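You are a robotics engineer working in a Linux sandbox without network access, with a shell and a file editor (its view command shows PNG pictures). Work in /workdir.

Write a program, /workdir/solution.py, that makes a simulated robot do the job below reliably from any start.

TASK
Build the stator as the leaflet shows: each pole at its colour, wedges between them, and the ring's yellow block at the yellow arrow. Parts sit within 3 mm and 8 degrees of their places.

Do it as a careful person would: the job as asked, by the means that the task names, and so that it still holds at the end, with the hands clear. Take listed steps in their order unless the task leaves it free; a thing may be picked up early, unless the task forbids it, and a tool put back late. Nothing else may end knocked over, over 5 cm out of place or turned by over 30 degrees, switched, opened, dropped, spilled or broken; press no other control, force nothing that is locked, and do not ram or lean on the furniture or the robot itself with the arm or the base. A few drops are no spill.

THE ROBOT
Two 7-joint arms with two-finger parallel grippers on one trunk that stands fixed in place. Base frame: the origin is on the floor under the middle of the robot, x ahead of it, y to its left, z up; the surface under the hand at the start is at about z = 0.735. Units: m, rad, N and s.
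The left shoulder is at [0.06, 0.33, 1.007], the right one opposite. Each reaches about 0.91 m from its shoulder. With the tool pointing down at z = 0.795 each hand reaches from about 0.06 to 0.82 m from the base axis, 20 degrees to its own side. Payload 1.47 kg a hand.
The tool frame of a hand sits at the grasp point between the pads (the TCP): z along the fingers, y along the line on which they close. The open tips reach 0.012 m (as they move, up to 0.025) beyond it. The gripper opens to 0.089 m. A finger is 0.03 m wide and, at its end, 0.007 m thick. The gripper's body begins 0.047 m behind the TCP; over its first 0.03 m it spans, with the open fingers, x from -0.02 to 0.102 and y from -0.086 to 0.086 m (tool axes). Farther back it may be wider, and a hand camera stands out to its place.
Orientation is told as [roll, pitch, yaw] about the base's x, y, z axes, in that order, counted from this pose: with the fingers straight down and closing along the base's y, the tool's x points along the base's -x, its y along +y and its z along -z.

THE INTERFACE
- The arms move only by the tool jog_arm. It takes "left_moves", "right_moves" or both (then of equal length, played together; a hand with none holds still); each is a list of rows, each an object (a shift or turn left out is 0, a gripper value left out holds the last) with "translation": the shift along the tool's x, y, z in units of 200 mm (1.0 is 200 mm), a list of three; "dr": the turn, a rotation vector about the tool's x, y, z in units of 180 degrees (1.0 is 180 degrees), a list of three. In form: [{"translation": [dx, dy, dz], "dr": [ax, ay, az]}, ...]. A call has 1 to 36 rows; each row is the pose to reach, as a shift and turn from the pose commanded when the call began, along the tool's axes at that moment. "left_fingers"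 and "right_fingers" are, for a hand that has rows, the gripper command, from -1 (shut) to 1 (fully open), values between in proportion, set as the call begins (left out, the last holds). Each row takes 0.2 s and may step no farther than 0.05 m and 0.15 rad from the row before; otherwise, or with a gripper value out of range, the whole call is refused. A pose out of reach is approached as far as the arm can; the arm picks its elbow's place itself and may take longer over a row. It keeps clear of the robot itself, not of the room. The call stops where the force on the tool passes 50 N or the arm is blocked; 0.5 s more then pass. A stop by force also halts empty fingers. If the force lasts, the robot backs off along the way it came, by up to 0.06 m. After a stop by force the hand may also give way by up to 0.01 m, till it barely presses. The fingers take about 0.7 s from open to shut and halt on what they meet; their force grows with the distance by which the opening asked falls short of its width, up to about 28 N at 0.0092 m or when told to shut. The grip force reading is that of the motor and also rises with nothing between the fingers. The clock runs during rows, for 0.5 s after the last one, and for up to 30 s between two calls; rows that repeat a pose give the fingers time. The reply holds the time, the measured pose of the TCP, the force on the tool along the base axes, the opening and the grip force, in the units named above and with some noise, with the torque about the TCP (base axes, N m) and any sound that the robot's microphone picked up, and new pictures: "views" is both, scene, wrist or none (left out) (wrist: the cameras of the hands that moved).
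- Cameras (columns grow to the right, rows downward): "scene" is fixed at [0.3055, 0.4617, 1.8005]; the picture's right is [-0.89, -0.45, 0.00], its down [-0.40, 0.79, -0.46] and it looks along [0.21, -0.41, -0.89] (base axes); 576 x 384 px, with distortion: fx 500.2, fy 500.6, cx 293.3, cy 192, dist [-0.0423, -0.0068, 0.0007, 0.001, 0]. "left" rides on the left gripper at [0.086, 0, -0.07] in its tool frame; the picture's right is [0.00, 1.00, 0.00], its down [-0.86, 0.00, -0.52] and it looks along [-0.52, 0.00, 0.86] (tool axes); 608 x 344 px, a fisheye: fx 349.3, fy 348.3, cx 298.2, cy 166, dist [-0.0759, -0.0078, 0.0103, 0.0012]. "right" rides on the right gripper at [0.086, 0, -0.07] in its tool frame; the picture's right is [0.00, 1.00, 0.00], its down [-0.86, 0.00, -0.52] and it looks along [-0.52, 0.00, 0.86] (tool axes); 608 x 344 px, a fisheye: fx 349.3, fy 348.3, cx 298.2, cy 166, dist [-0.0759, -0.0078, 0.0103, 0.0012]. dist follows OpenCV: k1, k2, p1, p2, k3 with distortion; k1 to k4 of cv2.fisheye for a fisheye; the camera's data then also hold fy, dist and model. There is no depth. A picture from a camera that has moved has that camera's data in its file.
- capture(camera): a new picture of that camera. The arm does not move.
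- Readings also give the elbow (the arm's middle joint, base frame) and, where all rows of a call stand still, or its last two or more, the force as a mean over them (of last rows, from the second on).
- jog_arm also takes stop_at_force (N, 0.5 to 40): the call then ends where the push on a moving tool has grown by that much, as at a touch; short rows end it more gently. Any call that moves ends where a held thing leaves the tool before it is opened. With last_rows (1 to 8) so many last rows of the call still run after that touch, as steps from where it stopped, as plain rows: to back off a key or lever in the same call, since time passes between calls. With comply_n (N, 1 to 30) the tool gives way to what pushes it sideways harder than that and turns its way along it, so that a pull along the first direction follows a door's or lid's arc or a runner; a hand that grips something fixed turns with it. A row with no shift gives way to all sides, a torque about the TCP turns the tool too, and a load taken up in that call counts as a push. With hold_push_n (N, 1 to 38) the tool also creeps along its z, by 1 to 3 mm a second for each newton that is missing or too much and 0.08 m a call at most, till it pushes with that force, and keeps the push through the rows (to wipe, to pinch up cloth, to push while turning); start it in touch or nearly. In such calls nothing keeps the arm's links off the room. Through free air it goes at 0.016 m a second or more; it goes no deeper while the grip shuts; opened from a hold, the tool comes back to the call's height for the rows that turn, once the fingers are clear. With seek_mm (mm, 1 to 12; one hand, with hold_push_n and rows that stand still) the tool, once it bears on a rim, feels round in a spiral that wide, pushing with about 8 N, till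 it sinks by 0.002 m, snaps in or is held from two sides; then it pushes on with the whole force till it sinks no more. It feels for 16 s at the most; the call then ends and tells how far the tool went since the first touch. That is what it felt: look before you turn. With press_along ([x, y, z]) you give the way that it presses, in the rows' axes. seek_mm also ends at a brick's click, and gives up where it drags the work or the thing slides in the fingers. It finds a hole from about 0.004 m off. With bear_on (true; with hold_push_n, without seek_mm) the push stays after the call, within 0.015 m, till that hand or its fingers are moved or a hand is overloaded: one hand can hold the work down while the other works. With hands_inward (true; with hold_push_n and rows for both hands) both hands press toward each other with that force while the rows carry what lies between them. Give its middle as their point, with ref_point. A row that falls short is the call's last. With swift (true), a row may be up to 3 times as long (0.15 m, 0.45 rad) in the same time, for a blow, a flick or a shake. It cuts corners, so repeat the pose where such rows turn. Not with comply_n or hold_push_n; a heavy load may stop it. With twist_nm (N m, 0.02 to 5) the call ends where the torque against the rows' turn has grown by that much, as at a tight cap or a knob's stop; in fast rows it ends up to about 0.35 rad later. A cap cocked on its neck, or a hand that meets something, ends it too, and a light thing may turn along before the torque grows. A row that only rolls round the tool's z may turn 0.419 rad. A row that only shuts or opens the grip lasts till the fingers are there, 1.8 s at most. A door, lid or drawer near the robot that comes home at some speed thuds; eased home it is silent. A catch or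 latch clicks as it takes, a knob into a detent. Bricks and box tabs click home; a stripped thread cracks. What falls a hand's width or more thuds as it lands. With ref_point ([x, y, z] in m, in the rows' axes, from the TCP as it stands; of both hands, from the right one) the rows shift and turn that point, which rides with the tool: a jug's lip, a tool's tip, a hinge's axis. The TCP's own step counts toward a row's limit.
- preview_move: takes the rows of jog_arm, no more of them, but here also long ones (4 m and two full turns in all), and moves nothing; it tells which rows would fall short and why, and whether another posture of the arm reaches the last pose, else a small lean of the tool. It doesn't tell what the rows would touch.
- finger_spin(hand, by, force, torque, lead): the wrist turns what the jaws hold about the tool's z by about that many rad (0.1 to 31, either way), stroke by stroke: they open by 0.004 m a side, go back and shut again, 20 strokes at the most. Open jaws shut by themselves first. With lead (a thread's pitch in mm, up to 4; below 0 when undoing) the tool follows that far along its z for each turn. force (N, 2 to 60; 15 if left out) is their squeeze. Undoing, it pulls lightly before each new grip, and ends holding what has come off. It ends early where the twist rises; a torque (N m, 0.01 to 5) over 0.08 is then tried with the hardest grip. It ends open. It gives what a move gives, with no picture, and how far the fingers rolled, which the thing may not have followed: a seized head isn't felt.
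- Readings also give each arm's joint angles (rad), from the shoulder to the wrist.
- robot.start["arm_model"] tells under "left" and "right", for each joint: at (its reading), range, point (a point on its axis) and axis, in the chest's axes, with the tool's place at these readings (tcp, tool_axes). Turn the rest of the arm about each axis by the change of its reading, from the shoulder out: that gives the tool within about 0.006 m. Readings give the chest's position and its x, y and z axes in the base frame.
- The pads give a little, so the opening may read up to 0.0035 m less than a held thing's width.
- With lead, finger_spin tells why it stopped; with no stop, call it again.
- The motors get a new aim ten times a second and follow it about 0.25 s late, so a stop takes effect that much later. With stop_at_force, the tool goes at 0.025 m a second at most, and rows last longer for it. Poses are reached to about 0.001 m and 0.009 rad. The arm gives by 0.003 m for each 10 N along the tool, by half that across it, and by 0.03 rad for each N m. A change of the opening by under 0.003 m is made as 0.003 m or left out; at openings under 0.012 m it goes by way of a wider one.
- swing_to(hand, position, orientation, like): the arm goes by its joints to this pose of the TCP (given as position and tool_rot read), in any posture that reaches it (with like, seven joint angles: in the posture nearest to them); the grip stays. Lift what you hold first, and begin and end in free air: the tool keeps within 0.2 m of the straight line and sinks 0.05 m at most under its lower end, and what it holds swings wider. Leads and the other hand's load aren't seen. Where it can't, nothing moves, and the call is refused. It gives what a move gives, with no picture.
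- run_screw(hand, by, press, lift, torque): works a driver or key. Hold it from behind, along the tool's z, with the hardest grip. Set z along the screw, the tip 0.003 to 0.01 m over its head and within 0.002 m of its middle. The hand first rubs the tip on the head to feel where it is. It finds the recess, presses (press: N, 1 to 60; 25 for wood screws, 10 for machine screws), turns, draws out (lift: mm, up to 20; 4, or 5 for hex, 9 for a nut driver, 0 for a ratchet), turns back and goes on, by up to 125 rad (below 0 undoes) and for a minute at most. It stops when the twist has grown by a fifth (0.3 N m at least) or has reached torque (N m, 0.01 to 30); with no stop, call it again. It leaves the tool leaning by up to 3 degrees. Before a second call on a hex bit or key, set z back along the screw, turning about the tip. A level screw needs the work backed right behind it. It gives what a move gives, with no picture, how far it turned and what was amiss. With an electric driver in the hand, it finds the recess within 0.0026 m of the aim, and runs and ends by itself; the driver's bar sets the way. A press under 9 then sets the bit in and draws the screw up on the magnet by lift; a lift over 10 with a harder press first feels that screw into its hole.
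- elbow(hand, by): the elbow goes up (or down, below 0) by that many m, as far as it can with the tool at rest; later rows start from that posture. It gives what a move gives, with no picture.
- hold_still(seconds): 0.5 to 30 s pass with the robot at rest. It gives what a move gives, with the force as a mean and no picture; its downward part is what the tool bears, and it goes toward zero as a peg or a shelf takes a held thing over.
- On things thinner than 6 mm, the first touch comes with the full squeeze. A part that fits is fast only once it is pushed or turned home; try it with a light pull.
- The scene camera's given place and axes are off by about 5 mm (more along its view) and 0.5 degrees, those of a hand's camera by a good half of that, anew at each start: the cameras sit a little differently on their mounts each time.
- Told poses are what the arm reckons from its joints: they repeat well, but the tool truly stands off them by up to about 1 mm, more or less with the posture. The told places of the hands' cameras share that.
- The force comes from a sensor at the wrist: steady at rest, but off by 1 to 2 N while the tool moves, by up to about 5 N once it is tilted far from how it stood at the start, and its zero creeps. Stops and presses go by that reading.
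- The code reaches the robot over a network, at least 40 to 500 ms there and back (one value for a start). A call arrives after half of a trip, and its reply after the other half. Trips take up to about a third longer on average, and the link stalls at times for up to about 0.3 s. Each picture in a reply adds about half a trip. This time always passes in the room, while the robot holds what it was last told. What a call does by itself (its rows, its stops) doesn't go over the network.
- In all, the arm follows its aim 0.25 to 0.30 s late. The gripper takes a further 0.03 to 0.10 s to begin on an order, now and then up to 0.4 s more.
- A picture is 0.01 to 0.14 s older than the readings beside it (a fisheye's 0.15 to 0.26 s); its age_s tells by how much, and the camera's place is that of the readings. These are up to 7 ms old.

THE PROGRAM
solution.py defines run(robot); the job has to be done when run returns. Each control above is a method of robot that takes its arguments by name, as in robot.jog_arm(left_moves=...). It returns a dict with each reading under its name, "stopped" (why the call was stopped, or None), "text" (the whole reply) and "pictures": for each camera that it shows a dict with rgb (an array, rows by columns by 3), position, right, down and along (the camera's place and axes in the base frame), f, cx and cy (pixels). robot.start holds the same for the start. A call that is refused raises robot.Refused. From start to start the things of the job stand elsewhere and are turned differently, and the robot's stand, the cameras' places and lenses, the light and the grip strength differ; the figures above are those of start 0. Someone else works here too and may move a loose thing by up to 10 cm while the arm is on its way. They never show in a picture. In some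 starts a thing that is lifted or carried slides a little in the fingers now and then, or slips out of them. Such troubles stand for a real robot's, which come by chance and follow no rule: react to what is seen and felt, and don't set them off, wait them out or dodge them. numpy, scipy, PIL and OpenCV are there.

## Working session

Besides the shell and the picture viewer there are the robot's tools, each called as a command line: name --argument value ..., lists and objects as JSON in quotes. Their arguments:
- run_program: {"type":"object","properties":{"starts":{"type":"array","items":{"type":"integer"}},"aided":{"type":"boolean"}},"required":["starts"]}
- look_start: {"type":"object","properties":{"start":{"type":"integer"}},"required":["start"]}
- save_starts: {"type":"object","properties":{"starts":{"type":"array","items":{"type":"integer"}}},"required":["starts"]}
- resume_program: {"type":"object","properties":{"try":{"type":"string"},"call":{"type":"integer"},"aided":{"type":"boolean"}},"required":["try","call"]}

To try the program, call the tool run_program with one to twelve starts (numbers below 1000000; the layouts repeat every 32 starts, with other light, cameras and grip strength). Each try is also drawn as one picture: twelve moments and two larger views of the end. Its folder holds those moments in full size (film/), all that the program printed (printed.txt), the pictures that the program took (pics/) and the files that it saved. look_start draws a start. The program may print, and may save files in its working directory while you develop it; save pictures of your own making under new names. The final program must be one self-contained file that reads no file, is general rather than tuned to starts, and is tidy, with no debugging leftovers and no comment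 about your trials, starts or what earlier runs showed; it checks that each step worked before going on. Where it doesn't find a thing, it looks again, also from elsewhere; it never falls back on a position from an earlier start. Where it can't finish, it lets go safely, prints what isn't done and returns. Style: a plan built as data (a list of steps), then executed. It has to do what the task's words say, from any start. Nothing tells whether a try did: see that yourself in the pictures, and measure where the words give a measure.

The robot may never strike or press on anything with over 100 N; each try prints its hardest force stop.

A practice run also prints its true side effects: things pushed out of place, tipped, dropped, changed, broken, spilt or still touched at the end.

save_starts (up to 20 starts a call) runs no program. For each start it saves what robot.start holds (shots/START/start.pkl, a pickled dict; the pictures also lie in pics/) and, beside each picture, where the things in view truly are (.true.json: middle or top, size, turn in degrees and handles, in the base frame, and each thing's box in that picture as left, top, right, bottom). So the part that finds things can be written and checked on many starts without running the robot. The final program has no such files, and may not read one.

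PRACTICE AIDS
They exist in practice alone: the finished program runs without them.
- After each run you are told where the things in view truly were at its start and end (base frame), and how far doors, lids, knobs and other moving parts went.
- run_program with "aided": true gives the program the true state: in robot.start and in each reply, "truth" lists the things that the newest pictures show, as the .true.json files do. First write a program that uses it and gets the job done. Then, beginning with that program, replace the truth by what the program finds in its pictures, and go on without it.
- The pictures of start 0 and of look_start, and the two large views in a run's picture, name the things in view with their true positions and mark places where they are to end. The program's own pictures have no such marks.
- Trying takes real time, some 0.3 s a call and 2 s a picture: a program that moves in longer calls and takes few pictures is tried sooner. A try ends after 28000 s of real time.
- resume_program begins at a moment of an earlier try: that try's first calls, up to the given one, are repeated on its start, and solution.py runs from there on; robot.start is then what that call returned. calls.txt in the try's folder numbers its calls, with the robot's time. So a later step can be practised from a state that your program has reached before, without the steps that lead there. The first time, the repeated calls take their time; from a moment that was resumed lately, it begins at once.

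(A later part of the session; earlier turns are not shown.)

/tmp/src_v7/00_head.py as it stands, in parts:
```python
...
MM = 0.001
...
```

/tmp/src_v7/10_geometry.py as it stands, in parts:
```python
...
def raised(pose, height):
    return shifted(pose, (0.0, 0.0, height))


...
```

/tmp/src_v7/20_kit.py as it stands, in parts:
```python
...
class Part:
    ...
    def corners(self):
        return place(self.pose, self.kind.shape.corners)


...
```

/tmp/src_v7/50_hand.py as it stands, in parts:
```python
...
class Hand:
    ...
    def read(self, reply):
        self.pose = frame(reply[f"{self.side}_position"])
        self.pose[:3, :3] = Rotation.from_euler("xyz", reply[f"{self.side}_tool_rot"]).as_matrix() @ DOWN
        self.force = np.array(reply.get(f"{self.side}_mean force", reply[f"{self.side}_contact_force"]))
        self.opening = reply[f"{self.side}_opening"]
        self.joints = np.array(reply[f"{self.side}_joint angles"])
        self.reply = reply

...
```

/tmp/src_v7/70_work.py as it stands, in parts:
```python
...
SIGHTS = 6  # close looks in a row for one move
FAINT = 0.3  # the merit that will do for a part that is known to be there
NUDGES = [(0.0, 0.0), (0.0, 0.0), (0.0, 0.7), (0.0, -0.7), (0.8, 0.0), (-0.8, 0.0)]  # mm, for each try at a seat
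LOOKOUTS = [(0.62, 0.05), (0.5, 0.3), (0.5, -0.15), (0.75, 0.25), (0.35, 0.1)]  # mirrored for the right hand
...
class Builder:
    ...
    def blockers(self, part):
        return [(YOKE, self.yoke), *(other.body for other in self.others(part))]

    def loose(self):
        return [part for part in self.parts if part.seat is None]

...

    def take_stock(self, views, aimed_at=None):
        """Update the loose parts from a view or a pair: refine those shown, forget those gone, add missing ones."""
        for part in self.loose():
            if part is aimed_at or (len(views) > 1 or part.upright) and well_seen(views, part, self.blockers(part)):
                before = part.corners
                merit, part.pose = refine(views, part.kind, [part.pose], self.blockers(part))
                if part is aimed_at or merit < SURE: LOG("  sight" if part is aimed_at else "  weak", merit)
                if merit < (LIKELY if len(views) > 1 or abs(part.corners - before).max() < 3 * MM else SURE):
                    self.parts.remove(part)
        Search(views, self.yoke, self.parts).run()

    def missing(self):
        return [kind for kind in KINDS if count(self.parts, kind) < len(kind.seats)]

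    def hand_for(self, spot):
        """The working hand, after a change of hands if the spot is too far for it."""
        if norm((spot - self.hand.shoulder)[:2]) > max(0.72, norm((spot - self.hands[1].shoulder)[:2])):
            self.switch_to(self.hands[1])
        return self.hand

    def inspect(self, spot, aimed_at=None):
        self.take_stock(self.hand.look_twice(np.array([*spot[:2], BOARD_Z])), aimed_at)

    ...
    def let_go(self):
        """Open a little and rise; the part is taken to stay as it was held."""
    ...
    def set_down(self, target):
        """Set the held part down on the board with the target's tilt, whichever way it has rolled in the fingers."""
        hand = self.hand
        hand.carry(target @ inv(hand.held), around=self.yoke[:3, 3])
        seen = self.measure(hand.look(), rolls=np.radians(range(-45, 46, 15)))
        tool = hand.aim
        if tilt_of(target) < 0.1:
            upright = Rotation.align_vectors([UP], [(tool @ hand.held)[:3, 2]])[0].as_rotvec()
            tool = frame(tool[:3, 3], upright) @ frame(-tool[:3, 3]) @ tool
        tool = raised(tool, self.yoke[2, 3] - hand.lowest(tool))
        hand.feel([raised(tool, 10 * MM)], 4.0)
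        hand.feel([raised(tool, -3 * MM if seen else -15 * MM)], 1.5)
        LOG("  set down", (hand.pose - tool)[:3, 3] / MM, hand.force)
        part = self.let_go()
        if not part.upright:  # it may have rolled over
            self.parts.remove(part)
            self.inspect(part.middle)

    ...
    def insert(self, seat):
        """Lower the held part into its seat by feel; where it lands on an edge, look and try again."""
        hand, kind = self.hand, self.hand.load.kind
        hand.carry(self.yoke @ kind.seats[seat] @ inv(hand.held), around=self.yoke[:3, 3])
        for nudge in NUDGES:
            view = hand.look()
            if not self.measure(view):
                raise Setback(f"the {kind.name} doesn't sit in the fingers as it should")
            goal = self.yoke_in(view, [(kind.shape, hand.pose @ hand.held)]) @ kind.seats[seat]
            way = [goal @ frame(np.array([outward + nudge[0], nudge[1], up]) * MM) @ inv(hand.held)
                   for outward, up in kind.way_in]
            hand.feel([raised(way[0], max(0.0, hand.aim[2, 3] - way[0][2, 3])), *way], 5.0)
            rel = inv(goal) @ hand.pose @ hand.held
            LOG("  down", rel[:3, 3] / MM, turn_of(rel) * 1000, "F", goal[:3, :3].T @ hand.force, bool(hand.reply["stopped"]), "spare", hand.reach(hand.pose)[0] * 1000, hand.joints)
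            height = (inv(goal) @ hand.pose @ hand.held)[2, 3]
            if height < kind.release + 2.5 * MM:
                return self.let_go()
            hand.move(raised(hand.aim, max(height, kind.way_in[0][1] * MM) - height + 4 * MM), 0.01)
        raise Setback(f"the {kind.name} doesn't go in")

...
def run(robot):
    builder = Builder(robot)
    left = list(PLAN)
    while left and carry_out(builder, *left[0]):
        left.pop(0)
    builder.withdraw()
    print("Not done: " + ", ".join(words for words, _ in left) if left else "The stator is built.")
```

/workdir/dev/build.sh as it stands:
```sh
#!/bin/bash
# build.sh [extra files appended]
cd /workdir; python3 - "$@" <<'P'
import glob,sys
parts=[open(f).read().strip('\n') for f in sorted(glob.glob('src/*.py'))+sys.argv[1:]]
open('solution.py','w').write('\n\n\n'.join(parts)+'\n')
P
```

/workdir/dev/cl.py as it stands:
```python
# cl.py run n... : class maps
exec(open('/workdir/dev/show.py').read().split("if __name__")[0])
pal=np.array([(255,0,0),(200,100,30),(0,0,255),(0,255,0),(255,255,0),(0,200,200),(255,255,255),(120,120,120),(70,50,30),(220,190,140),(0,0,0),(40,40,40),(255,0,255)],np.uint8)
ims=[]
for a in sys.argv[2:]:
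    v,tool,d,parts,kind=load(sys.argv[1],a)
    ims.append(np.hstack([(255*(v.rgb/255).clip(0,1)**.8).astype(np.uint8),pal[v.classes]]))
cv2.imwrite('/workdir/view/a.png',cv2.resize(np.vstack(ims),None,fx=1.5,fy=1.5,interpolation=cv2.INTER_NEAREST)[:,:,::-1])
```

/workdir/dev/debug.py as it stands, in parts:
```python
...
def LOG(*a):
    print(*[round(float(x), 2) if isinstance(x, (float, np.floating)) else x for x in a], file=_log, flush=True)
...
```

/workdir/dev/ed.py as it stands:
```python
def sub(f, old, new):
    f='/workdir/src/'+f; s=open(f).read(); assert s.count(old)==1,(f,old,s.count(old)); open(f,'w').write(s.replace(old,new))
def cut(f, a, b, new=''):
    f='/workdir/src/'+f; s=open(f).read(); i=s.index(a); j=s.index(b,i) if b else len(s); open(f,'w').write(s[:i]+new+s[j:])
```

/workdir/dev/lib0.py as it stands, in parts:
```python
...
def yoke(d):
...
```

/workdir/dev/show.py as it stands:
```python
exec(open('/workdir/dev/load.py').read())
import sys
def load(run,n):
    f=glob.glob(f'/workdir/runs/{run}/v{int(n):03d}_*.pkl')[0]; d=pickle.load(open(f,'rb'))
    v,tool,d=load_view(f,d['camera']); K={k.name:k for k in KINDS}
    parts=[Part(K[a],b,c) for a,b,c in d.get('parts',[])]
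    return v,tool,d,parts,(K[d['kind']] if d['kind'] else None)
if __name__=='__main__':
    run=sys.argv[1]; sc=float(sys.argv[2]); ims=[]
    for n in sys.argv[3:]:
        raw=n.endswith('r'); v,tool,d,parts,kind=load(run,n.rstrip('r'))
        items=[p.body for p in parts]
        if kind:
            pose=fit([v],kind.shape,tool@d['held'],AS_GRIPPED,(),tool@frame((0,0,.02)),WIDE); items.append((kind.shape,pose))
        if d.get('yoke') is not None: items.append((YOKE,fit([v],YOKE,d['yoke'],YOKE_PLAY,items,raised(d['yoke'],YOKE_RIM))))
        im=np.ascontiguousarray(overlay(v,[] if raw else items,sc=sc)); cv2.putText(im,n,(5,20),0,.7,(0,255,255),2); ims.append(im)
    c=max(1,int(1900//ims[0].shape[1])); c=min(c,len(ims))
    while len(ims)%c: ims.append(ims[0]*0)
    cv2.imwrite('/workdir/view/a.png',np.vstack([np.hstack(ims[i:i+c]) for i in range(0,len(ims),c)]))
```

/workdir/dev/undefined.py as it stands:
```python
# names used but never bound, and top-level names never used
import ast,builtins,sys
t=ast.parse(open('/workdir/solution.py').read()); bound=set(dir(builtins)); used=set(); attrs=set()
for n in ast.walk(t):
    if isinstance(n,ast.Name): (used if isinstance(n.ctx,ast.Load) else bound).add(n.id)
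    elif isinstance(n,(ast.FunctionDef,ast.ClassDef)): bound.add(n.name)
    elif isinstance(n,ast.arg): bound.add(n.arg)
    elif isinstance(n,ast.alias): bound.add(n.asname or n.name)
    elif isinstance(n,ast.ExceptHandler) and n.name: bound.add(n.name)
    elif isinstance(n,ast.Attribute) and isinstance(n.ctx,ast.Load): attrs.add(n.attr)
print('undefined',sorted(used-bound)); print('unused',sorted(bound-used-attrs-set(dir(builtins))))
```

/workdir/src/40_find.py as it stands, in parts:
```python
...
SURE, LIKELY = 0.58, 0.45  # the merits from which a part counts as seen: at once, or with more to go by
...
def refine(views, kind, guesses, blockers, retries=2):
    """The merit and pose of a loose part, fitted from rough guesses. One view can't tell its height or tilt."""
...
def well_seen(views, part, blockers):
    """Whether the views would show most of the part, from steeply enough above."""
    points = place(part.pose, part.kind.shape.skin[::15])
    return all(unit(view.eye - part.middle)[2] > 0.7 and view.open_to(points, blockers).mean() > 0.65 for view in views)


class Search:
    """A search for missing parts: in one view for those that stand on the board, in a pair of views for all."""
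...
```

```bash
cd /workdir && export OMP_NUM_THREADS=1; grep -h -B3 "lost \['" runs/02[2-6]*/log.txt runs/03[23]*/log.txt | grep -E "weak|sight|lost \['" | cut -c1-170 | head -70; python dev/cl.py 035_start3078 38 40
```

```text
  sight 0.38
  weak 0.53
  stock 1 lost ['red pole'] new [('red pole', [571, 166, 785], 0)] missing [] 0.5
  sight 0.31
  weak 0.25
  stock 1 lost ['red pole', 'white pole'] new [('red pole', [728, 166, 784], 0), ('white pole', [642, 244, 784], 0)] missing [] 0.57
  sight 0.35
  stock 1 lost ['ring'] new [('ring', [675, -318, 767], 0)] missing [] 0.35
  sight 0.71
  weak 0.3
  stock 1 lost ['blue pole'] new [('blue pole', [614, 191, 784], 0)] missing [] 0.27
  sight 0.72
  weak 0.35
  stock 1 lost ['blue pole'] new [] missing ['blue pole'] 0.11
  weak 0.11
  weak 0.16
  weak 0.18
  stock 1 lost ['wedge', 'wedge', 'wedge', 'ring', 'wedge'] new [('wedge', [552, -200, 779], 0), ('wedge', [552, -262, 779], 0), ('wedge', [487, -200, 779], 0), ('wedge',
  weak 0.17
  weak 0.38
  weak 0.22
  stock 1 lost ['wedge', 'wedge', 'ring', 'wedge', 'wedge'] new [('wedge', [552, -262, 780], 0), ('wedge', [552, -324, 780], 0), ('wedge', [487, -262, 780], 0), ('wedge',
  sight 0.42
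  stock 1 lost ['wedge'] new [('wedge', [487, -324, 780], 0)] missing [] 0.14
  weak 0.45
  weak 0.19
  weak 0.42
  stock 1 lost ['white pole', 'white pole', 'blue pole', 'blue pole'] new [('white pole', [607, 142, 785], 0), ('white pole', [697, 142, 785], 0), ('blue pole', [530, 146
  weak 0.2
  weak 0.03
  weak 0.06
  stock 1 lost ['wedge', 'wedge', 'wedge', 'wedge', 'ring'] new [('wedge', [552, -374, 780], 0), ('wedge', [552, -312, 780], 0), ('wedge', [487, -374, 780], 0), ('wedge',
  weak 0.03
  stock 2 lost ['wedge'] new [('wedge', [552, -250, 780], 0)] missing [] 0.98
  sight 0.0
  stock 1 lost ['wedge'] new [('wedge', [552, -383, 780], 0)] missing [] 0.14
  weak 0.0
  weak 0.12
  stock 2 lost ['wedge', 'ring'] new [('wedge', [553, -249, 780], 0), ('ring', [674, -313, 766], 0)] missing [] 1.18
  sight 0.31
  weak 0.16
  stock 1 lost ['red pole', 'white pole'] new [('red pole', [799, 115, 785], 0), ('white pole', [782, 199, 785], 0)] missing [] 0.48
  weak 0.11
  weak 0.09
  stock 2 lost ['white pole', 'blue pole'] new [('white pole', [707, 192, 784], 0), ('blue pole', [705, 115, 784], 0)] missing [] 3.86
  weak 0.56
  sight 0.44
  weak 0.36
  stock 1 lost ['wedge', 'wedge'] new [('wedge', [652, -200, 780], 0), ('wedge', [587, -200, 780], 0)] missing [] 0.4
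  sight 0.0
  weak 0.0
  weak 0.07
  stock 1 lost ['wedge', 'wedge', 'ring'] new [('wedge', [651, -261, 779], 0), ('wedge', [651, -200, 779], 0), ('ring', [771, -264, 766], 0)] missing [] 0.5
  sight 0.0
  stock 1 lost ['white pole'] new [('white pole', [797, 192, 785], 0)] missing [] 0.35
  weak 0.0
  stock 2 lost ['white pole'] new [('white pole', [707, 192, 783], 0)] missing [] 2.69
  weak 0.28
  stock 1 lost ['white pole'] new [('white pole', [797, 191, 784], 0)] missing ['wedge'] 0.25
  sight 0.0
  stock 1 lost ['blue pole'] new [('blue pole', [633, 248, 784], 0)] missing [] 0.24
  weak 0.1
  sight 0.14
  weak 0.35
  stock 1 lost ['ring', 'wedge', 'wedge', 'wedge', 'wedge'] new [('wedge', [652, -261, 780], 0), ('wedge', [652, -198, 780], 0), ('wedge', [587, -199, 780], 0), ('wedge',
  sight 0.0
  stock 2 lost ['wedge'] new [('wedge', [589, -212, 755], 90)] missing [] 3.11
  weak 0.42
  stock 2 lost ['ring'] new [] missing ['wedge', 'ring'] 53.68
  weak 0.32
```

View /workdir/view/a.png

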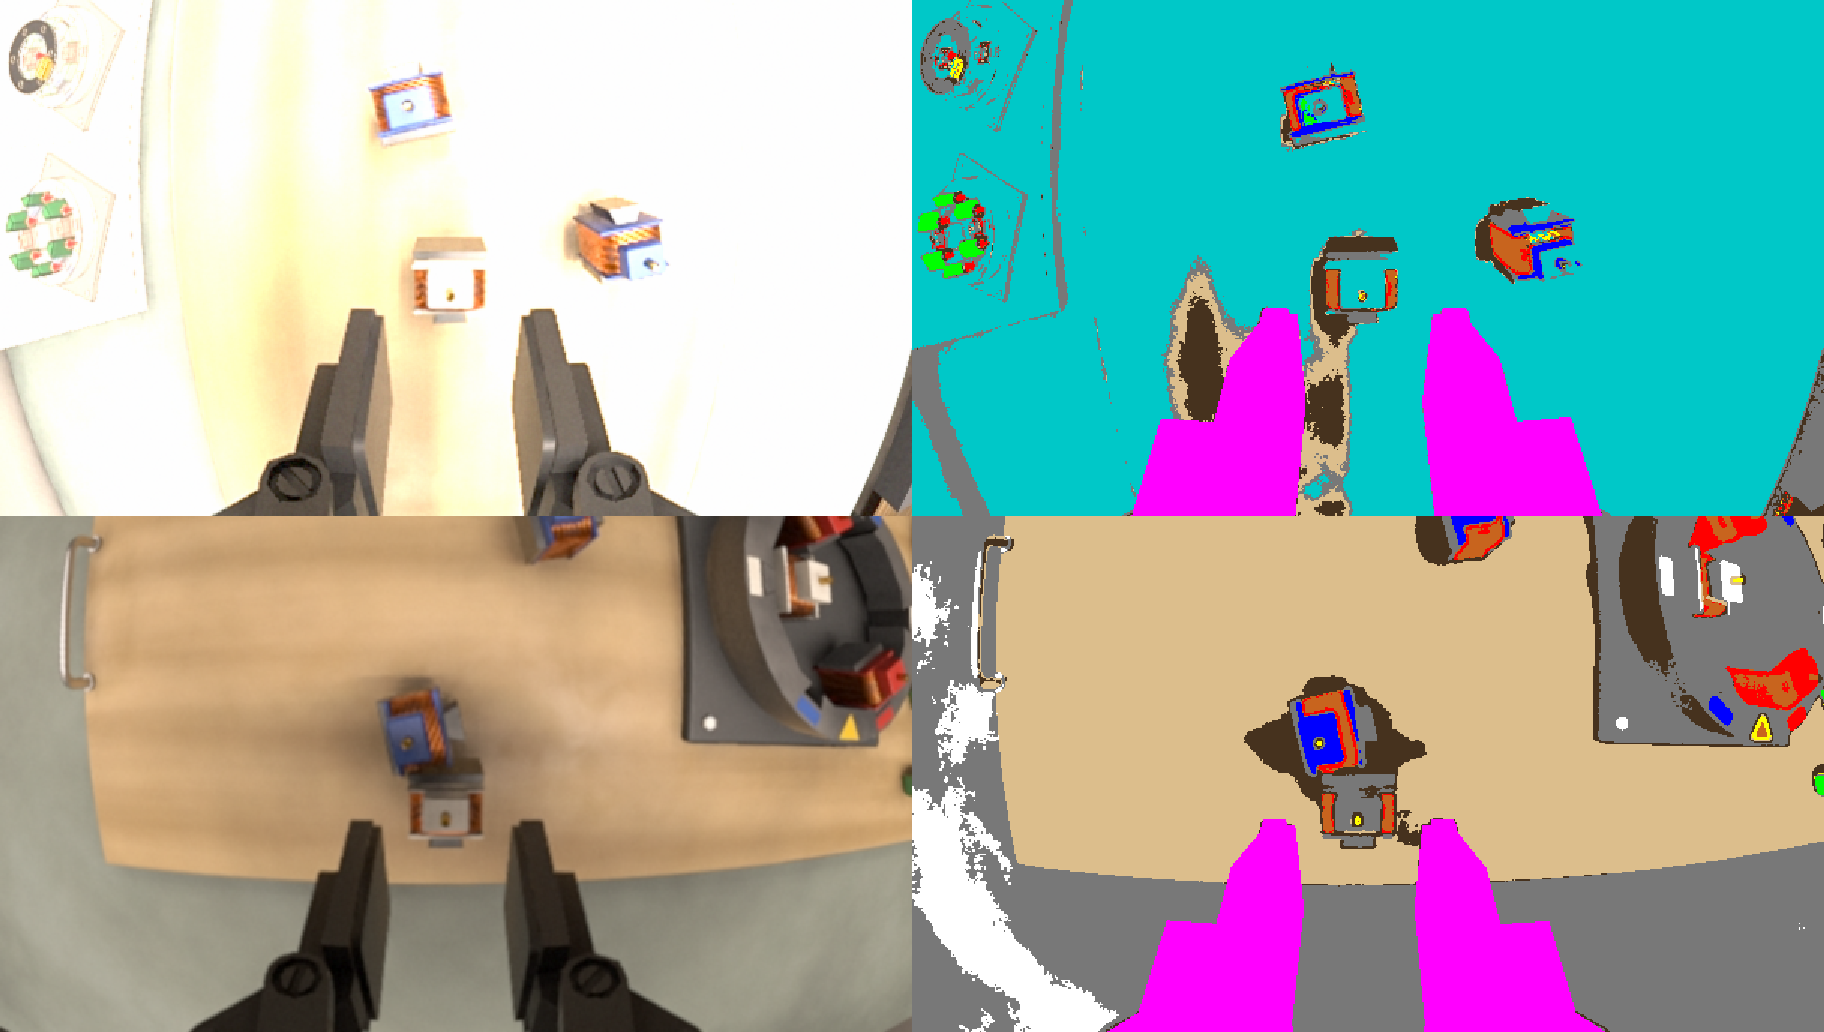

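```bash
cd /workdir && python - <<'E'
exec(open('dev/ed.py').read())
cut('70_work.py','    def take_stock(','    def missing(','''    def take_stock(self, views, aimed_at=None):
        """Update the loose parts from a view or a pair: refine those shown, forget those gone, add missing ones.

        A part of which one view shows a trace in passing is taken to be still there, unless it turns up anew.
        """
        doubted = []
        for part in self.loose():
            if part is aimed_at or (len(views) > 1 or part.upright) and well_seen(views, part, self.blockers(part)):
                merit, pose = refine(views, part.kind, [part.pose], self.blockers(part))
                stayed = abs(Part(part.kind, pose).corners - part.corners).max() < 3 * MM
                if part is aimed_at or merit < SURE: LOG("  sight" if part is aimed_at else "  weak", merit)
                if merit > (LIKELY if len(views) > 1 or stayed else SURE):
                    part.pose = pose
                else:
                    self.parts.remove(part)
                    doubted += [part] if len(views) == 1 and part is not aimed_at and merit > TRACE else []
        Search(views, self.yoke, self.parts).run()
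        for part in doubted:
            if part.kind in self.missing() and all(norm(part.middle - other.middle) > 0.02 for other in self.parts):
                self.parts.append(part)

''')
sub('70_work.py','''FAINT = 0.3  # the merit that will do for a part that is known to be there
''','''FAINT, TRACE = 0.3, 0.15  # the merits that will do for a part that is known to be there: to measure it, to keep it
UNSEEN_SLIDE = 7 * MM  # how far a part may slide in the fingers without its showing
''')
sub('70_work.py','''        for nudge in NUDGES:
''','''        for attempt, nudge in enumerate(NUDGES):
''')
sub('70_work.py','''kind.release + 2.5 * MM:''','''kind.release + (UNSEEN_SLIDE if attempt else 2.5 * MM):''')
sub('70_work.py','''        part = self.let_go()
        if not part.upright:''','''        part = self.let_go()
        part.pose = raised(part.pose, self.yoke[2, 3] - part.corners[:, 2].min())
        if not part.upright:''')
sub('70_work.py','''2.0)
                self.let_go()
''','''2.0)
                self.parts.remove(self.let_go())
''')
E
sed -n '/def empty_hand/,/def withdraw/p' src/70_work.py; grep -n "sight\b" src/70_work.py
```

```text
    def empty_hand(self):
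        """Take a part that is still held back to where it came from, and get the hand clear."""
        hand = self.hand
        with suppress(Setback):
            if hand.load:
                hand.carry(hand.visited[-1])
        with suppress(Setback):
            if hand.load:
                hand.feel([raised(hand.aim, hand.visited[-1][2, 3] - hand.aim[2, 3] - 2 * MM)], 2.0)
                self.parts.remove(self.let_go())
        if hand.opening < 5 * MM or hand.reply[f"{hand.side}_gripper_force"] > 10.0:
            hand.set_fingers(hand.opening + 2 * RELEASE_GAP)
        hand.rise()

    def recover(self):
        """Look at what has happened where the hand was, and find all parts again."""
        spot = self.hand.pose[:3, 3]
        self.empty_hand()
        if self.yoke is not None and self.hand.calibrated:
            self.check_yoke()
            self.hand_for(spot)
            self.inspect(spot)
            self.survey()
            for part in self.loose():
                self.settle(part)

    def withdraw(self):
102:                if part is aimed_at or merit < SURE: LOG("  sight" if part is aimed_at else "  weak", merit)
140:    def sight(self, move):
165:            self.sight(move)
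```

```bash
cd /workdir && dev/build.sh dev/debug.py && python dev/undefined.py
```

```text
undefined []
unused ['_']
```

run_program --starts '[3105,3108,3110,3112,3119,3120,3122,3123,3127,3129,3133,3134]'

```text
start 3105: the program ran to its end; ended at 460 s after 226 calls; force stops 0; side effects: none; picture: runs/036_start3105/film.png
truly, at the start (base frame, m): red wound pole middle [0.568, 0.165, 0.784], turned -90.0 degrees; green slot wedge middle [0.537, -0.15, 0.78], turned -90.0 degrees; white wound pole middle [0.642, 0.244, 0.784], turned 137.0 degrees; green slot wedge middle [0.537, -0.212, 0.78], turned -90.0 degrees; blue wound pole middle [0.565, 0.24, 0.784], turned 90.0 degrees; green slot wedge middle [0.537, -0.274, 0.78], turned -90.0 degrees; red wound pole middle [0.728, 0.166, 0.784], turned -136.0 degrees; green slot wedge middle [0.602, -0.15, 0.78], turned -90.0 degrees; white wound pole middle [0.747, 0.242, 0.784], turned 0.0 degrees; green slot wedge middle [0.602, -0.212, 0.78], turned -90.0 degrees; blue wound pole middle [0.647, 0.175, 0.784], turned -119.0 degrees; green slot wedge middle [0.602, -0.274, 0.78], turned -90.0 degrees; connection ring middle [0.722, -0.215, 0.767], turned -90.0 degrees
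truly, at the end (base frame, m): red wound pole middle [0.694, 0.024, 0.796], turned -60.0 degrees; green slot wedge middle [0.677, 0.043, 0.792], turned -30.0 degrees; white wound pole middle [0.652, -0.048, 0.796], turned 180.0 degrees; green slot wedge middle [0.627, 0.043, 0.792], turned 31.0 degrees; blue wound pole middle [0.61, 0.025, 0.796], turned 60.0 degrees; green slot wedge middle [0.602, 0.0, 0.792], turned 90.0 degrees; red wound pole middle [0.61, -0.024, 0.796], turned 120.0 degrees; green slot wedge middle [0.702, 0.0, 0.792], turned -90.0 degrees; white wound pole middle [0.652, 0.049, 0.796], turned 1.0 degrees; green slot wedge middle [0.677, -0.042, 0.792], turned -150.0 degrees; blue wound pole middle [0.694, -0.024, 0.796], turned -120.0 degrees; green slot wedge middle [0.627, -0.043, 0.792], turned 150.0 degrees; connection ring middle [0.653, 0.001, 0.835], turned -90.0 degrees
The stator is built.

start 3108: the program ran to its end; ended at 440 s after 214 calls; force stops 0; side effects: none; picture: runs/036_start3108/film.png
truly, at the start (base frame, m): red wound pole middle [0.568, 0.115, 0.784], turned -90.0 degrees; green slot wedge middle [0.537, -0.2, 0.78], turned -90.0 degrees; white wound pole middle [0.657, 0.192, 0.784], turned 0.0 degrees; green slot wedge middle [0.537, -0.262, 0.78], turned -90.0 degrees; blue wound pole middle [0.565, 0.19, 0.784], turned 90.0 degrees; green slot wedge middle [0.537, -0.324, 0.78], turned -90.0 degrees; red wound pole middle [0.748, 0.115, 0.784], turned -90.0 degrees; green slot wedge middle [0.602, -0.2, 0.78], turned -90.0 degrees; white wound pole middle [0.738, 0.2, 0.784], turned 75.0 degrees; green slot wedge middle [0.602, -0.262, 0.78], turned -90.0 degrees; blue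 wound pole middle [0.675, 0.117, 0.784], turned 162.0 degrees; green slot wedge middle [0.602, -0.324, 0.78], turned -90.0 degrees; connection ring middle [0.722, -0.265, 0.767], turned -90.0 degrees; stator yoke middle [0.652, -0.05, 0.775], turned -90.0 degrees
truly, at the end (base frame, m): red wound pole middle [0.61, -0.074, 0.796], turned 120.0 degrees; green slot wedge middle [0.677, -0.007, 0.792], turned -31.0 degrees; white wound pole middle [0.652, -0.098, 0.796], turned -180.0 degrees; green slot wedge middle [0.627, -0.007, 0.792], turned 30.0 degrees; blue wound pole middle [0.61, -0.026, 0.796], turned 60.0 degrees; green slot wedge middle [0.603, -0.05, 0.792], turned 90.0 degrees; red wound pole middle [0.694, -0.026, 0.796], turned -60.0 degrees; green slot wedge middle [0.702, -0.05, 0.792], turned -91.0 degrees; white wound pole middle [0.652, -0.001, 0.796], turned 0.0 degrees; green slot wedge middle [0.677, -0.092, 0.792], turned -152.0 degrees; blue wound pole middle [0.694, -0.074, 0.796], turned -121.0 degrees; green slot wedge middle [0.627, -0.093, 0.792], turned 150.0 degrees; connection ring middle [0.653, -0.049, 0.835], turned -90.0 degrees
The stator is built.

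start 3110: the program ran to its end; ended at 481 s after 232 calls; force stops 0; side effects: none; picture: runs/036_start3110/film.png
truly, at the start (base frame, m): red wound pole middle [0.618, 0.065, 0.784], turned -90.0 degrees; green slot wedge middle [0.587, -0.25, 0.78], turned -90.0 degrees; white wound pole middle [0.707, 0.142, 0.784], turned 0.0 degrees; green slot wedge middle [0.587, -0.312, 0.78], turned -90.0 degrees; blue wound pole middle [0.626, 0.122, 0.784], turned -168.0 degrees; green slot wedge middle [0.587, -0.374, 0.78], turned -90.0 degrees; red wound pole middle [0.808, 0.052, 0.784], turned 137.0 degrees; green slot wedge middle [0.652, -0.25, 0.78], turned -90.0 degrees; white wound pole middle [0.797, 0.142, 0.784], turned 0.0 degrees; green slot wedge middle [0.652, -0.312, 0.78], turned -90.0 degrees; blue wound pole middle [0.723, 0.061, 0.784], turned -167.0 degrees; green slot wedge middle [0.652, -0.374, 0.78], turned -90.0 degrees; connection ring middle [0.772, -0.315, 0.767], turned -90.0 degrees
truly, at the end (base frame, m): red wound pole middle [0.744, -0.076, 0.796], turned -60.0 degrees; green slot wedge middle [0.727, -0.142, 0.792], turned -149.0 degrees; white wound pole middle [0.702, -0.148, 0.796], turned -180.0 degrees; green slot wedge middle [0.653, -0.1, 0.792], turned 90.0 degrees; blue wound pole middle [0.661, -0.075, 0.796], turned 61.0 degrees; green slot wedge middle [0.677, -0.056, 0.792], turned 30.0 degrees; red wound pole middle [0.66, -0.124, 0.796], turned 120.0 degrees; green slot wedge middle [0.752, -0.1, 0.792], turned -91.0 degrees; white wound pole middle [0.702, -0.052, 0.796], turned -1.0 degrees; green slot wedge middle [0.677, -0.143, 0.792], turned 150.0 degrees; blue wound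 pole middle [0.744, -0.124, 0.796], turned -119.0 degrees; green slot wedge middle [0.727, -0.057, 0.792], turned -29.0 degrees; connection ring middle [0.703, -0.1, 0.835], turned -90.0 degrees
The stator is built.

start 3112: the program ran to its end; ended at 398 s after 222 calls; force stops 0; side effects: none; picture: runs/036_start3112/film.png
truly, at the start (base frame, m): red wound pole middle [0.534, 0.178, 0.784], turned -5.0 degrees; green slot wedge middle [0.487, -0.15, 0.78], turned -90.0 degrees; white wound pole middle [0.607, 0.242, 0.784], turned 0.0 degrees; green slot wedge middle [0.487, -0.212, 0.78], turned -90.0 degrees; blue wound pole middle [0.515, 0.24, 0.784], turned 90.0 degrees; green slot wedge middle [0.487, -0.274, 0.78], turned -90.0 degrees; red wound pole middle [0.698, 0.165, 0.784], turned -90.0 degrees; green slot wedge middle [0.552, -0.15, 0.78], turned -90.0 degrees; white wound pole middle [0.681, 0.224, 0.784], turned 46.0 degrees; green slot wedge middle [0.552, -0.212, 0.78], turned -90.0 degrees; blue wound pole middle [0.605, 0.165, 0.784], turned 90.0 degrees; green slot wedge middle [0.552, -0.274, 0.78], turned -90.0 degrees; connection ring middle [0.672, -0.215, 0.767], turned -90.0 degrees; stator yoke middle [0.602, 0.0, 0.775], turned -90.0 degrees; stator kit board middle [0.602, 0.0, 0.757], turned -90.0 degrees
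truly, at the end (base frame, m): red wound pole middle [0.644, 0.024, 0.796], turned -60.0 degrees; green slot wedge middle [0.553, 0.0, 0.792], turned 90.0 degrees; white wound pole middle [0.602, -0.048, 0.796], turned -180.0 degrees; green slot wedge middle [0.652, 0.001, 0.792], turned -90.0 degrees; blue wound pole middle [0.644, -0.024, 0.796], turned -120.0 degrees; green slot wedge middle [0.576, 0.043, 0.792], turned 30.0 degrees; red wound pole middle [0.56, -0.024, 0.796], turned 120.0 degrees; green slot wedge middle [0.626, 0.043, 0.792], turned -30.0 degrees; white wound pole middle [0.602, 0.049, 0.796], turned 0.0 degrees; green slot wedge middle [0.627, -0.043, 0.792], turned -150.0 degrees; blue wound pole middle [0.56, 0.024, 0.796], turned 60.0 degrees; green slot wedge middle [0.577, -0.043, 0.792], turned 150.0 degrees; connection ring middle [0.603, 0.0, 0.835], turned -90.0 degrees
The stator is built.

start 3119: the program ran to its end; ended at 569 s after 307 calls; force stops 0; side effects: none; picture: runs/036_start3119/film.png
truly, at the start (base frame, m): red wound pole middle [0.568, 0.149, 0.784], turned 56.0 degrees; green slot wedge middle [0.537, -0.15, 0.78], turned -90.0 degrees; white wound pole middle [0.657, 0.241, 0.784], turned 0.0 degrees; green slot wedge middle [0.537, -0.212, 0.78], turned -90.0 degrees; blue wound pole middle [0.566, 0.24, 0.784], turned 90.0 degrees; green slot wedge middle [0.537, -0.274, 0.78], turned -90.0 degrees; red wound pole middle [0.748, 0.165, 0.784], turned -90.0 degrees; green slot wedge middle [0.602, -0.15, 0.78], turned -90.0 degrees; white wound pole middle [0.728, 0.231, 0.784], turned 47.0 degrees; green slot wedge middle [0.602, -0.212, 0.78], turned -90.0 degrees;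 blue wound pole middle [0.656, 0.165, 0.784], turned 90.0 degrees; green slot wedge middle [0.602, -0.274, 0.78], turned -90.0 degrees; connection ring middle [0.722, -0.215, 0.767], turned -90.0 degrees; stator yoke middle [0.652, 0.0, 0.775], turned -90.0 degrees
truly, at the end (base frame, m): red wound pole middle [0.61, -0.024, 0.796], turned 120.0 degrees; green slot wedge middle [0.676, 0.043, 0.792], turned -30.0 degrees; white wound pole middle [0.652, -0.048, 0.796], turned -180.0 degrees; green slot wedge middle [0.627, 0.042, 0.792], turned 30.0 degrees; blue wound pole middle [0.694, -0.024, 0.796], turned -120.0 degrees; green slot wedge middle [0.627, -0.043, 0.792], turned 150.0 degrees; red wound pole middle [0.694, 0.024, 0.796], turned -60.0 degrees; green slot wedge middle [0.603, 0.0, 0.792], turned 90.0 degrees; white wound pole middle [0.652, 0.049, 0.796], turned 0.0 degrees; green slot wedge middle [0.701, 0.0, 0.792], turned -90.0 degrees; blue wound pole middle [0.61, 0.024, 0.796], turned 60.0 degrees; green slot wedge middle [0.677, -0.043, 0.792], turned -150.0 degrees; connection ring middle [0.652, 0.0, 0.835], turned -90.0 degrees
seat wedge 2 of 6: the wedge slipped out of the fingers
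seat ring 1 of 1: the ring doesn't sit in the fingers as it should
seat ring 1 of 1: the ring slipped out of the fingers
The stator is built.

start 3120: the program ran to its end; ended at 698 s after 292 calls; force stops 0; side effects: none; picture: runs/036_start3120/film.png
truly, at the start (base frame, m): red wound pole middle [0.618, 0.115, 0.784], turned -90.0 degrees; green slot wedge middle [0.587, -0.2, 0.78], turned -90.0 degrees; white wound pole middle [0.707, 0.192, 0.784], turned 0.0 degrees; green slot wedge middle [0.587, -0.262, 0.78], turned -90.0 degrees; blue wound pole middle [0.615, 0.19, 0.784], turned 90.0 degrees; green slot wedge middle [0.587, -0.324, 0.78], turned -90.0 degrees; red wound pole middle [0.798, 0.115, 0.784], turned -90.0 degrees; green slot wedge middle [0.652, -0.2, 0.78], turned -90.0 degrees; white wound pole middle [0.782, 0.199, 0.784], turned -179.0 degrees; green slot wedge middle [0.652, -0.262, 0.78], turned -90.0 degrees; blue wound pole middle [0.705, 0.115, 0.784], turned 90.0 degrees; green slot wedge middle [0.652, -0.324, 0.78], turned -90.0 degrees; connection ring middle [0.772, -0.265, 0.767], turned -90.0 degrees
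truly, at the end (base frame, m): red wound pole middle [0.66, -0.074, 0.796], turned 121.0 degrees; green slot wedge middle [0.727, -0.007, 0.792], turned -29.0 degrees; white wound pole middle [0.702, -0.001, 0.796], turned 0.0 degrees; green slot wedge middle [0.726, -0.093, 0.792], turned -150.0 degrees; blue wound pole middle [0.744, -0.074, 0.796], turned -120.0 degrees; green slot wedge middle [0.652, -0.05, 0.792], turned 90.0 degrees; red wound pole middle [0.744, -0.026, 0.796], turned -60.0 degrees; green slot wedge middle [0.752, -0.05, 0.792], turned -90.0 degrees; white wound pole middle [0.702, -0.099, 0.796], turned -180.0 degrees; green slot wedge middle [0.676, -0.093, 0.792], turned 150.0 degrees; blue wound pole middle [0.66, -0.025, 0.796], turned 60.0 degrees; green slot wedge middle [0.677, -0.007, 0.792], turned 30.0 degrees; connection ring middle [0.703, -0.049, 0.835], turned -90.0 degrees
seat blue pole 2 of 2: the blue pole slipped out of the fingers
The stator is built.

start 3122: the program ran to its end; ended at 468 s after 234 calls; force stops 0; side effects: none; picture: runs/036_start3122/film.png
truly, at the start (base frame, m): red wound pole middle [0.618, 0.115, 0.784], turned -90.0 degrees; green slot wedge middle [0.587, -0.2, 0.78], turned -90.0 degrees; white wound pole middle [0.707, 0.192, 0.784], turned 0.0 degrees; green slot wedge middle [0.587, -0.262, 0.78], turned -90.0 degrees; blue wound pole middle [0.615, 0.19, 0.784], turned 90.0 degrees; green slot wedge middle [0.587, -0.324, 0.78], turned -90.0 degrees; red wound pole middle [0.803, 0.098, 0.784], turned 152.0 degrees; green slot wedge middle [0.652, -0.2, 0.78], turned -90.0 degrees; white wound pole middle [0.813, 0.186, 0.784], turned 68.0 degrees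; green slot wedge middle [0.652, -0.262, 0.78], turned -90.0 degrees; blue wound pole middle [0.721, 0.102, 0.784], turned -170.0 degrees; green slot wedge middle [0.652, -0.324, 0.78], turned -90.0 degrees; connection ring middle [0.772, -0.265, 0.767], turned -90.0 degrees
truly, at the end (base frame, m): red wound pole middle [0.743, -0.026, 0.796], turned -61.0 degrees; green slot wedge middle [0.727, -0.006, 0.792], turned -30.0 degrees; white wound pole middle [0.702, -0.098, 0.796], turned -180.0 degrees; green slot wedge middle [0.727, -0.093, 0.792], turned -150.0 degrees; blue wound pole middle [0.66, -0.025, 0.796], turned 60.0 degrees; green slot wedge middle [0.653, -0.049, 0.792], turned 90.0 degrees; red wound pole middle [0.66, -0.074, 0.796], turned 120.0 degrees; green slot wedge middle [0.752, -0.049, 0.792], turned -90.0 degrees; white wound pole middle [0.702, -0.001, 0.796], turned 0.0 degrees; green slot wedge middle [0.678, -0.092, 0.792], turned 150.0 degrees; blue wound pole middle [0.744, -0.074, 0.796], turned -120.0 degrees; green slot wedge middle [0.678, -0.006, 0.792], turned 30.0 degrees; connection ring middle [0.702, -0.05, 0.835], turned -90.0 degrees
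The stator is built.

start 3123: the program ran to its end; ended at 682 s after 326 calls; force stops 0; side effects: none; picture: runs/036_start3123/film.png
truly, at the start (base frame, m): red wound pole middle [0.55, 0.178, 0.784], turned -30.0 degrees; green slot wedge middle [0.537, -0.15, 0.78], turned -90.0 degrees; white wound pole middle [0.657, 0.241, 0.784], turned 0.0 degrees; green slot wedge middle [0.537, -0.212, 0.78], turned -90.0 degrees; blue wound pole middle [0.566, 0.24, 0.784], turned 90.0 degrees; green slot wedge middle [0.537, -0.274, 0.78], turned -90.0 degrees; red wound pole middle [0.748, 0.165, 0.784], turned -90.0 degrees; green slot wedge middle [0.602, -0.15, 0.78], turned -90.0 degrees; white wound pole middle [0.747, 0.241, 0.784], turned 0.0 degrees; green slot wedge middle [0.602, -0.212, 0.78], turned -90.0 degrees; blue wound pole middle [0.656, 0.165, 0.784], turned 90.0 degrees; green slot wedge middle [0.602, -0.274, 0.78], turned -90.0 degrees; connection ring middle [0.722, -0.215, 0.767], turned -90.0 degrees; stator yoke middle [0.652, 0.0, 0.775], turned -90.0 degrees
truly, at the end (base frame, m): red wound pole middle [0.61, -0.024, 0.796], turned 120.0 degrees; green slot wedge middle [0.627, -0.043, 0.792], turned 150.0 degrees; white wound pole middle [0.652, -0.049, 0.796], turned -180.0 degrees; green slot wedge middle [0.627, 0.043, 0.792], turned 30.0 degrees; blue wound pole middle [0.694, -0.024, 0.796], turned -119.0 degrees; green slot wedge middle [0.602, 0.0, 0.792], turned -90.0 degrees; red wound pole middle [0.694, 0.024, 0.796], turned -60.0 degrees; green slot wedge middle [0.676, 0.044, 0.792], turned -30.0 degrees; white wound pole middle [0.652, 0.048, 0.796], turned 0.0 degrees; green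 slot wedge middle [0.702, 0.0, 0.792], turned -90.0 degrees; blue wound pole middle [0.61, 0.024, 0.796], turned 60.0 degrees; green slot wedge middle [0.676, -0.043, 0.792], turned -150.0 degrees; connection ring middle [0.653, 0.0, 0.835], turned -90.0 degrees
seat wedge 1 of 6: the wedge slipped out of the fingers
seat wedge 3 of 6: the wedge slipped out of the fingers
seat wedge 6 of 6: the wedge slipped out of the fingers
The stator is built.

start 3127: the program ran to its end; ended at 751 s after 393 calls; force stops 0; side effects: none; picture: runs/036_start3127/film.png
truly, at the start (base frame, m): red wound pole middle [0.568, 0.065, 0.784], turned -90.0 degrees; green slot wedge middle [0.537, -0.25, 0.78], turned -90.0 degrees; white wound pole middle [0.674, 0.134, 0.784], turned -73.0 degrees; green slot wedge middle [0.537, -0.312, 0.78], turned -90.0 degrees; blue wound pole middle [0.565, 0.14, 0.784], turned 90.0 degrees; green slot wedge middle [0.537, -0.374, 0.78], turned -90.0 degrees; red wound pole middle [0.748, 0.065, 0.784], turned -90.0 degrees; green slot wedge middle [0.602, -0.25, 0.78], turned -90.0 degrees; white wound pole middle [0.747, 0.142, 0.784], turned 0.0 degrees; green slot wedge middle [0.602, -0.312, 0.78], turned -90.0 degrees; blue wound pole middle [0.655, 0.065, 0.784], turned 90.0 degrees; green slot wedge middle [0.602, -0.374, 0.78], turned -90.0 degrees; connection ring middle [0.722, -0.315, 0.767], turned -90.0 degrees; stator yoke middle [0.652, -0.1, 0.775], turned -90.0 degrees; stator kit board middle [0.652, -0.1, 0.757], turned -90.0 degrees
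truly, at the end (base frame, m): red wound pole middle [0.61, -0.124, 0.796], turned 120.0 degrees; green slot wedge middle [0.677, -0.057, 0.792], turned -30.0 degrees; white wound pole middle [0.652, -0.148, 0.796], turned -180.0 degrees; green slot wedge middle [0.677, -0.143, 0.792], turned -150.0 degrees; blue wound pole middle [0.694, -0.124, 0.796], turned -120.0 degrees; green slot wedge middle [0.702, -0.1, 0.792], turned 91.0 degrees; red wound pole middle [0.694, -0.076, 0.796], turned -60.0 degrees; green slot wedge middle [0.627, -0.142, 0.792], turned 150.0 degrees; white wound pole middle [0.652, -0.051, 0.796], turned 0.0 degrees; green slot wedge middle [0.627, -0.057, 0.792], turned 30.0 degrees; blue wound pole middle [0.61, -0.075, 0.796], turned 60.0 degrees; green slot wedge middle [0.602, -0.1, 0.792], turned 90.0 degrees; connection ring middle [0.652, -0.1, 0.835], turned -90.0 degrees
seat white pole 2 of 2: the white pole slipped out of the fingers
seat white pole 2 of 2: the white pole slipped out of the fingers
seat blue pole 2 of 2: the blue pole slipped out of the fingers
seat wedge 4 of 6: the wedge slipped out of the fingers
The stator is built.

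start 3129: the program ran to its end; ended at 446 s after 234 calls; force stops 0; side effects: none; picture: runs/036_start3129/film.png
truly, at the start (base frame, m): red wound pole middle [0.568, 0.215, 0.784], turned -90.0 degrees; green slot wedge middle [0.537, -0.1, 0.78], turned -90.0 degrees; white wound pole middle [0.657, 0.292, 0.784], turned 0.0 degrees; green slot wedge middle [0.537, -0.162, 0.78], turned -90.0 degrees; blue wound pole middle [0.565, 0.29, 0.784], turned 90.0 degrees; green slot wedge middle [0.537, -0.224, 0.78], turned -90.0 degrees; red wound pole middle [0.748, 0.215, 0.784], turned -90.0 degrees; green slot wedge middle [0.602, -0.1, 0.78], turned -90.0 degrees; white wound pole middle [0.747, 0.292, 0.784], turned 0.0 degrees; green slot wedge middle [0.602, -0.162, 0.78], turned -90.0 degrees; blue wound pole middle [0.655, 0.215, 0.784], turned 90.0 degrees; green slot wedge middle [0.602, -0.224, 0.78], turned -90.0 degrees; connection ring middle [0.722, -0.165, 0.767], turned -90.0 degrees; stator yoke middle [0.652, 0.05, 0.775], turned -90.0 degrees; stator kit board middle [0.652, 0.05, 0.757], turned -90.0 degrees
truly, at the end (base frame, m): red wound pole middle [0.694, 0.075, 0.796], turned -60.0 degrees; green slot wedge middle [0.627, 0.007, 0.792], turned 150.0 degrees; white wound pole middle [0.652, 0.002, 0.796], turned 180.0 degrees; green slot wedge middle [0.627, 0.093, 0.792], turned 31.0 degrees; blue wound pole middle [0.694, 0.026, 0.796], turned -120.0 degrees; green slot wedge middle [0.702, 0.05, 0.792], turned -90.0 degrees; red wound pole middle [0.61, 0.026, 0.796], turned 120.0 degrees; green slot wedge middle [0.602, 0.049, 0.792], turned 90.0 degrees; white wound pole middle [0.652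, 0.099, 0.796], turned 0.0 degrees; green slot wedge middle [0.677, 0.094, 0.792], turned -30.0 degrees; blue wound pole middle [0.61, 0.074, 0.796], turned 60.0 degrees; green slot wedge middle [0.677, 0.008, 0.792], turned -150.0 degrees; connection ring middle [0.653, 0.05, 0.835], turned -90.0 degrees
The stator is built.

start 3133: the program ran to its end; ended at 560 s after 307 calls; force stops 0; side effects: none; picture: runs/036_start3133/film.png
truly, at the start (base frame, m): red wound pole middle [0.618, 0.115, 0.784], turned -90.0 degrees; green slot wedge middle [0.587, -0.2, 0.78], turned -90.0 degrees; white wound pole middle [0.707, 0.192, 0.784], turned 0.0 degrees; green slot wedge middle [0.587, -0.262, 0.78], turned -90.0 degrees; blue wound pole middle [0.615, 0.19, 0.784], turned 90.0 degrees; green slot wedge middle [0.587, -0.324, 0.78], turned -90.0 degrees; red wound pole middle [0.808, 0.104, 0.784], turned 176.0 degrees; green slot wedge middle [0.652, -0.2, 0.78], turned -90.0 degrees; white wound pole middle [0.804, 0.178, 0.784], turned -164.0 degrees; green slot wedge middle [0.652, -0.262, 0.78], turned -90.0 degrees; blue wound pole middle [0.722, 0.101, 0.784], turned -169.0 degrees; green slot wedge middle [0.652, -0.324, 0.78], turned -90.0 degrees; connection ring middle [0.772, -0.265, 0.767], turned -90.0 degrees; stator yoke middle [0.702, -0.05, 0.775], turned -90.0 degrees
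truly, at the end (base frame, m): red wound pole middle [0.744, -0.025, 0.796], turned -60.0 degrees; green slot wedge middle [0.726, -0.007, 0.792], turned -30.0 degrees; white wound pole middle [0.702, -0.001, 0.796], turned 0.0 degrees; green slot wedge middle [0.677, -0.093, 0.792], turned 150.0 degrees; blue wound pole middle [0.66, -0.026, 0.796], turned 60.0 degrees; green slot wedge middle [0.653, -0.05, 0.792], turned 90.0 degrees; red wound pole middle [0.66, -0.074, 0.796], turned 120.0 degrees; green slot wedge middle [0.752, -0.05, 0.792], turned 90.0 degrees; white wound pole middle [0.702, -0.098, 0.796], turned -180.0 degrees; green slot wedge middle [0.727, -0.092, 0.792], turned -150.0 degrees; blue wound pole middle [0.744, -0.074, 0.796], turned -120.0 degrees; green slot wedge middle [0.677, -0.007, 0.792], turned 31.0 degrees; connection ring middle [0.702, -0.049, 0.835], turned -90.0 degrees
seat wedge 3 of 6: the wedge slipped out of the fingers
seat wedge 6 of 6: the wedge slipped out of the fingers
seat wedge 6 of 6: the wedge slipped out of the fingers
The stator is built.

start 3134: the program ran to its end; ended at 1222 s after 476 calls; force stops 0; side effects: none; picture: runs/036_start3134/film.png
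truly, at the start (base frame, m): red wound pole middle [0.6, 0.1, 0.784], turned 24.0 degrees; green slot wedge middle [0.587, -0.2, 0.78], turned -90.0 degrees; white wound pole middle [0.707, 0.191, 0.784], turned 0.0 degrees; green slot wedge middle [0.587, -0.262, 0.78], turned -90.0 degrees; blue wound pole middle [0.616, 0.19, 0.784], turned 90.0 degrees; green slot wedge middle [0.587, -0.324, 0.78], turned -90.0 degrees; red wound pole middle [0.798, 0.115, 0.784], turned -90.0 degrees; green slot wedge middle [0.652, -0.2, 0.78], turned -90.0 degrees; white wound pole middle [0.797, 0.191, 0.784], turned 0.0 degrees; green slot wedge middle [0.652, -0.262, 0.78], turned -90.0 degrees; blue wound pole middle [0.706, 0.115, 0.784], turned 90.0 degrees; green slot wedge middle [0.652, -0.324, 0.78], turned -90.0 degrees; connection ring middle [0.772, -0.265, 0.767], turned -90.0 degrees; stator yoke middle [0.702, -0.05, 0.775], turned -90.0 degrees; stator kit board middle [0.702, -0.05, 0.757], turned -90.0 degrees
truly, at the end (base frame, m): red wound pole middle [0.66, -0.074, 0.796], turned 120.0 degrees; green slot wedge middle [0.727, -0.007, 0.792], turned -29.0 degrees; white wound pole middle [0.702, -0.002, 0.796], turned 0.0 degrees; green slot wedge middle [0.727, -0.093, 0.792], turned -149.0 degrees; blue wound pole middle [0.744, -0.074, 0.796], turned -120.0 degrees; green slot wedge middle [0.652, -0.05, 0.792], turned 90.0 degrees; red wound pole middle [0.744, -0.026, 0.796], turned -60.0 degrees; green slot wedge middle [0.752, -0.05, 0.792], turned -90.0 degrees; white wound pole middle [0.702, -0.098, 0.796], turned -180.0 degrees; green slot wedge middle [0.677, -0.093, 0.792], turned 151.0 degrees; blue wound pole middle [0.66,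 -0.026, 0.796], turned 60.0 degrees; green slot wedge middle [0.677, -0.007, 0.792], turned 30.0 degrees; connection ring middle [0.702, -0.05, 0.835], turned -90.0 degrees
seat white pole 1 of 2: the white pole slipped out of the fingers
seat white pole 1 of 2: the white pole slipped out of the fingers
seat white pole 2 of 2: the white pole slipped out of the fingers
The stator is built.
```

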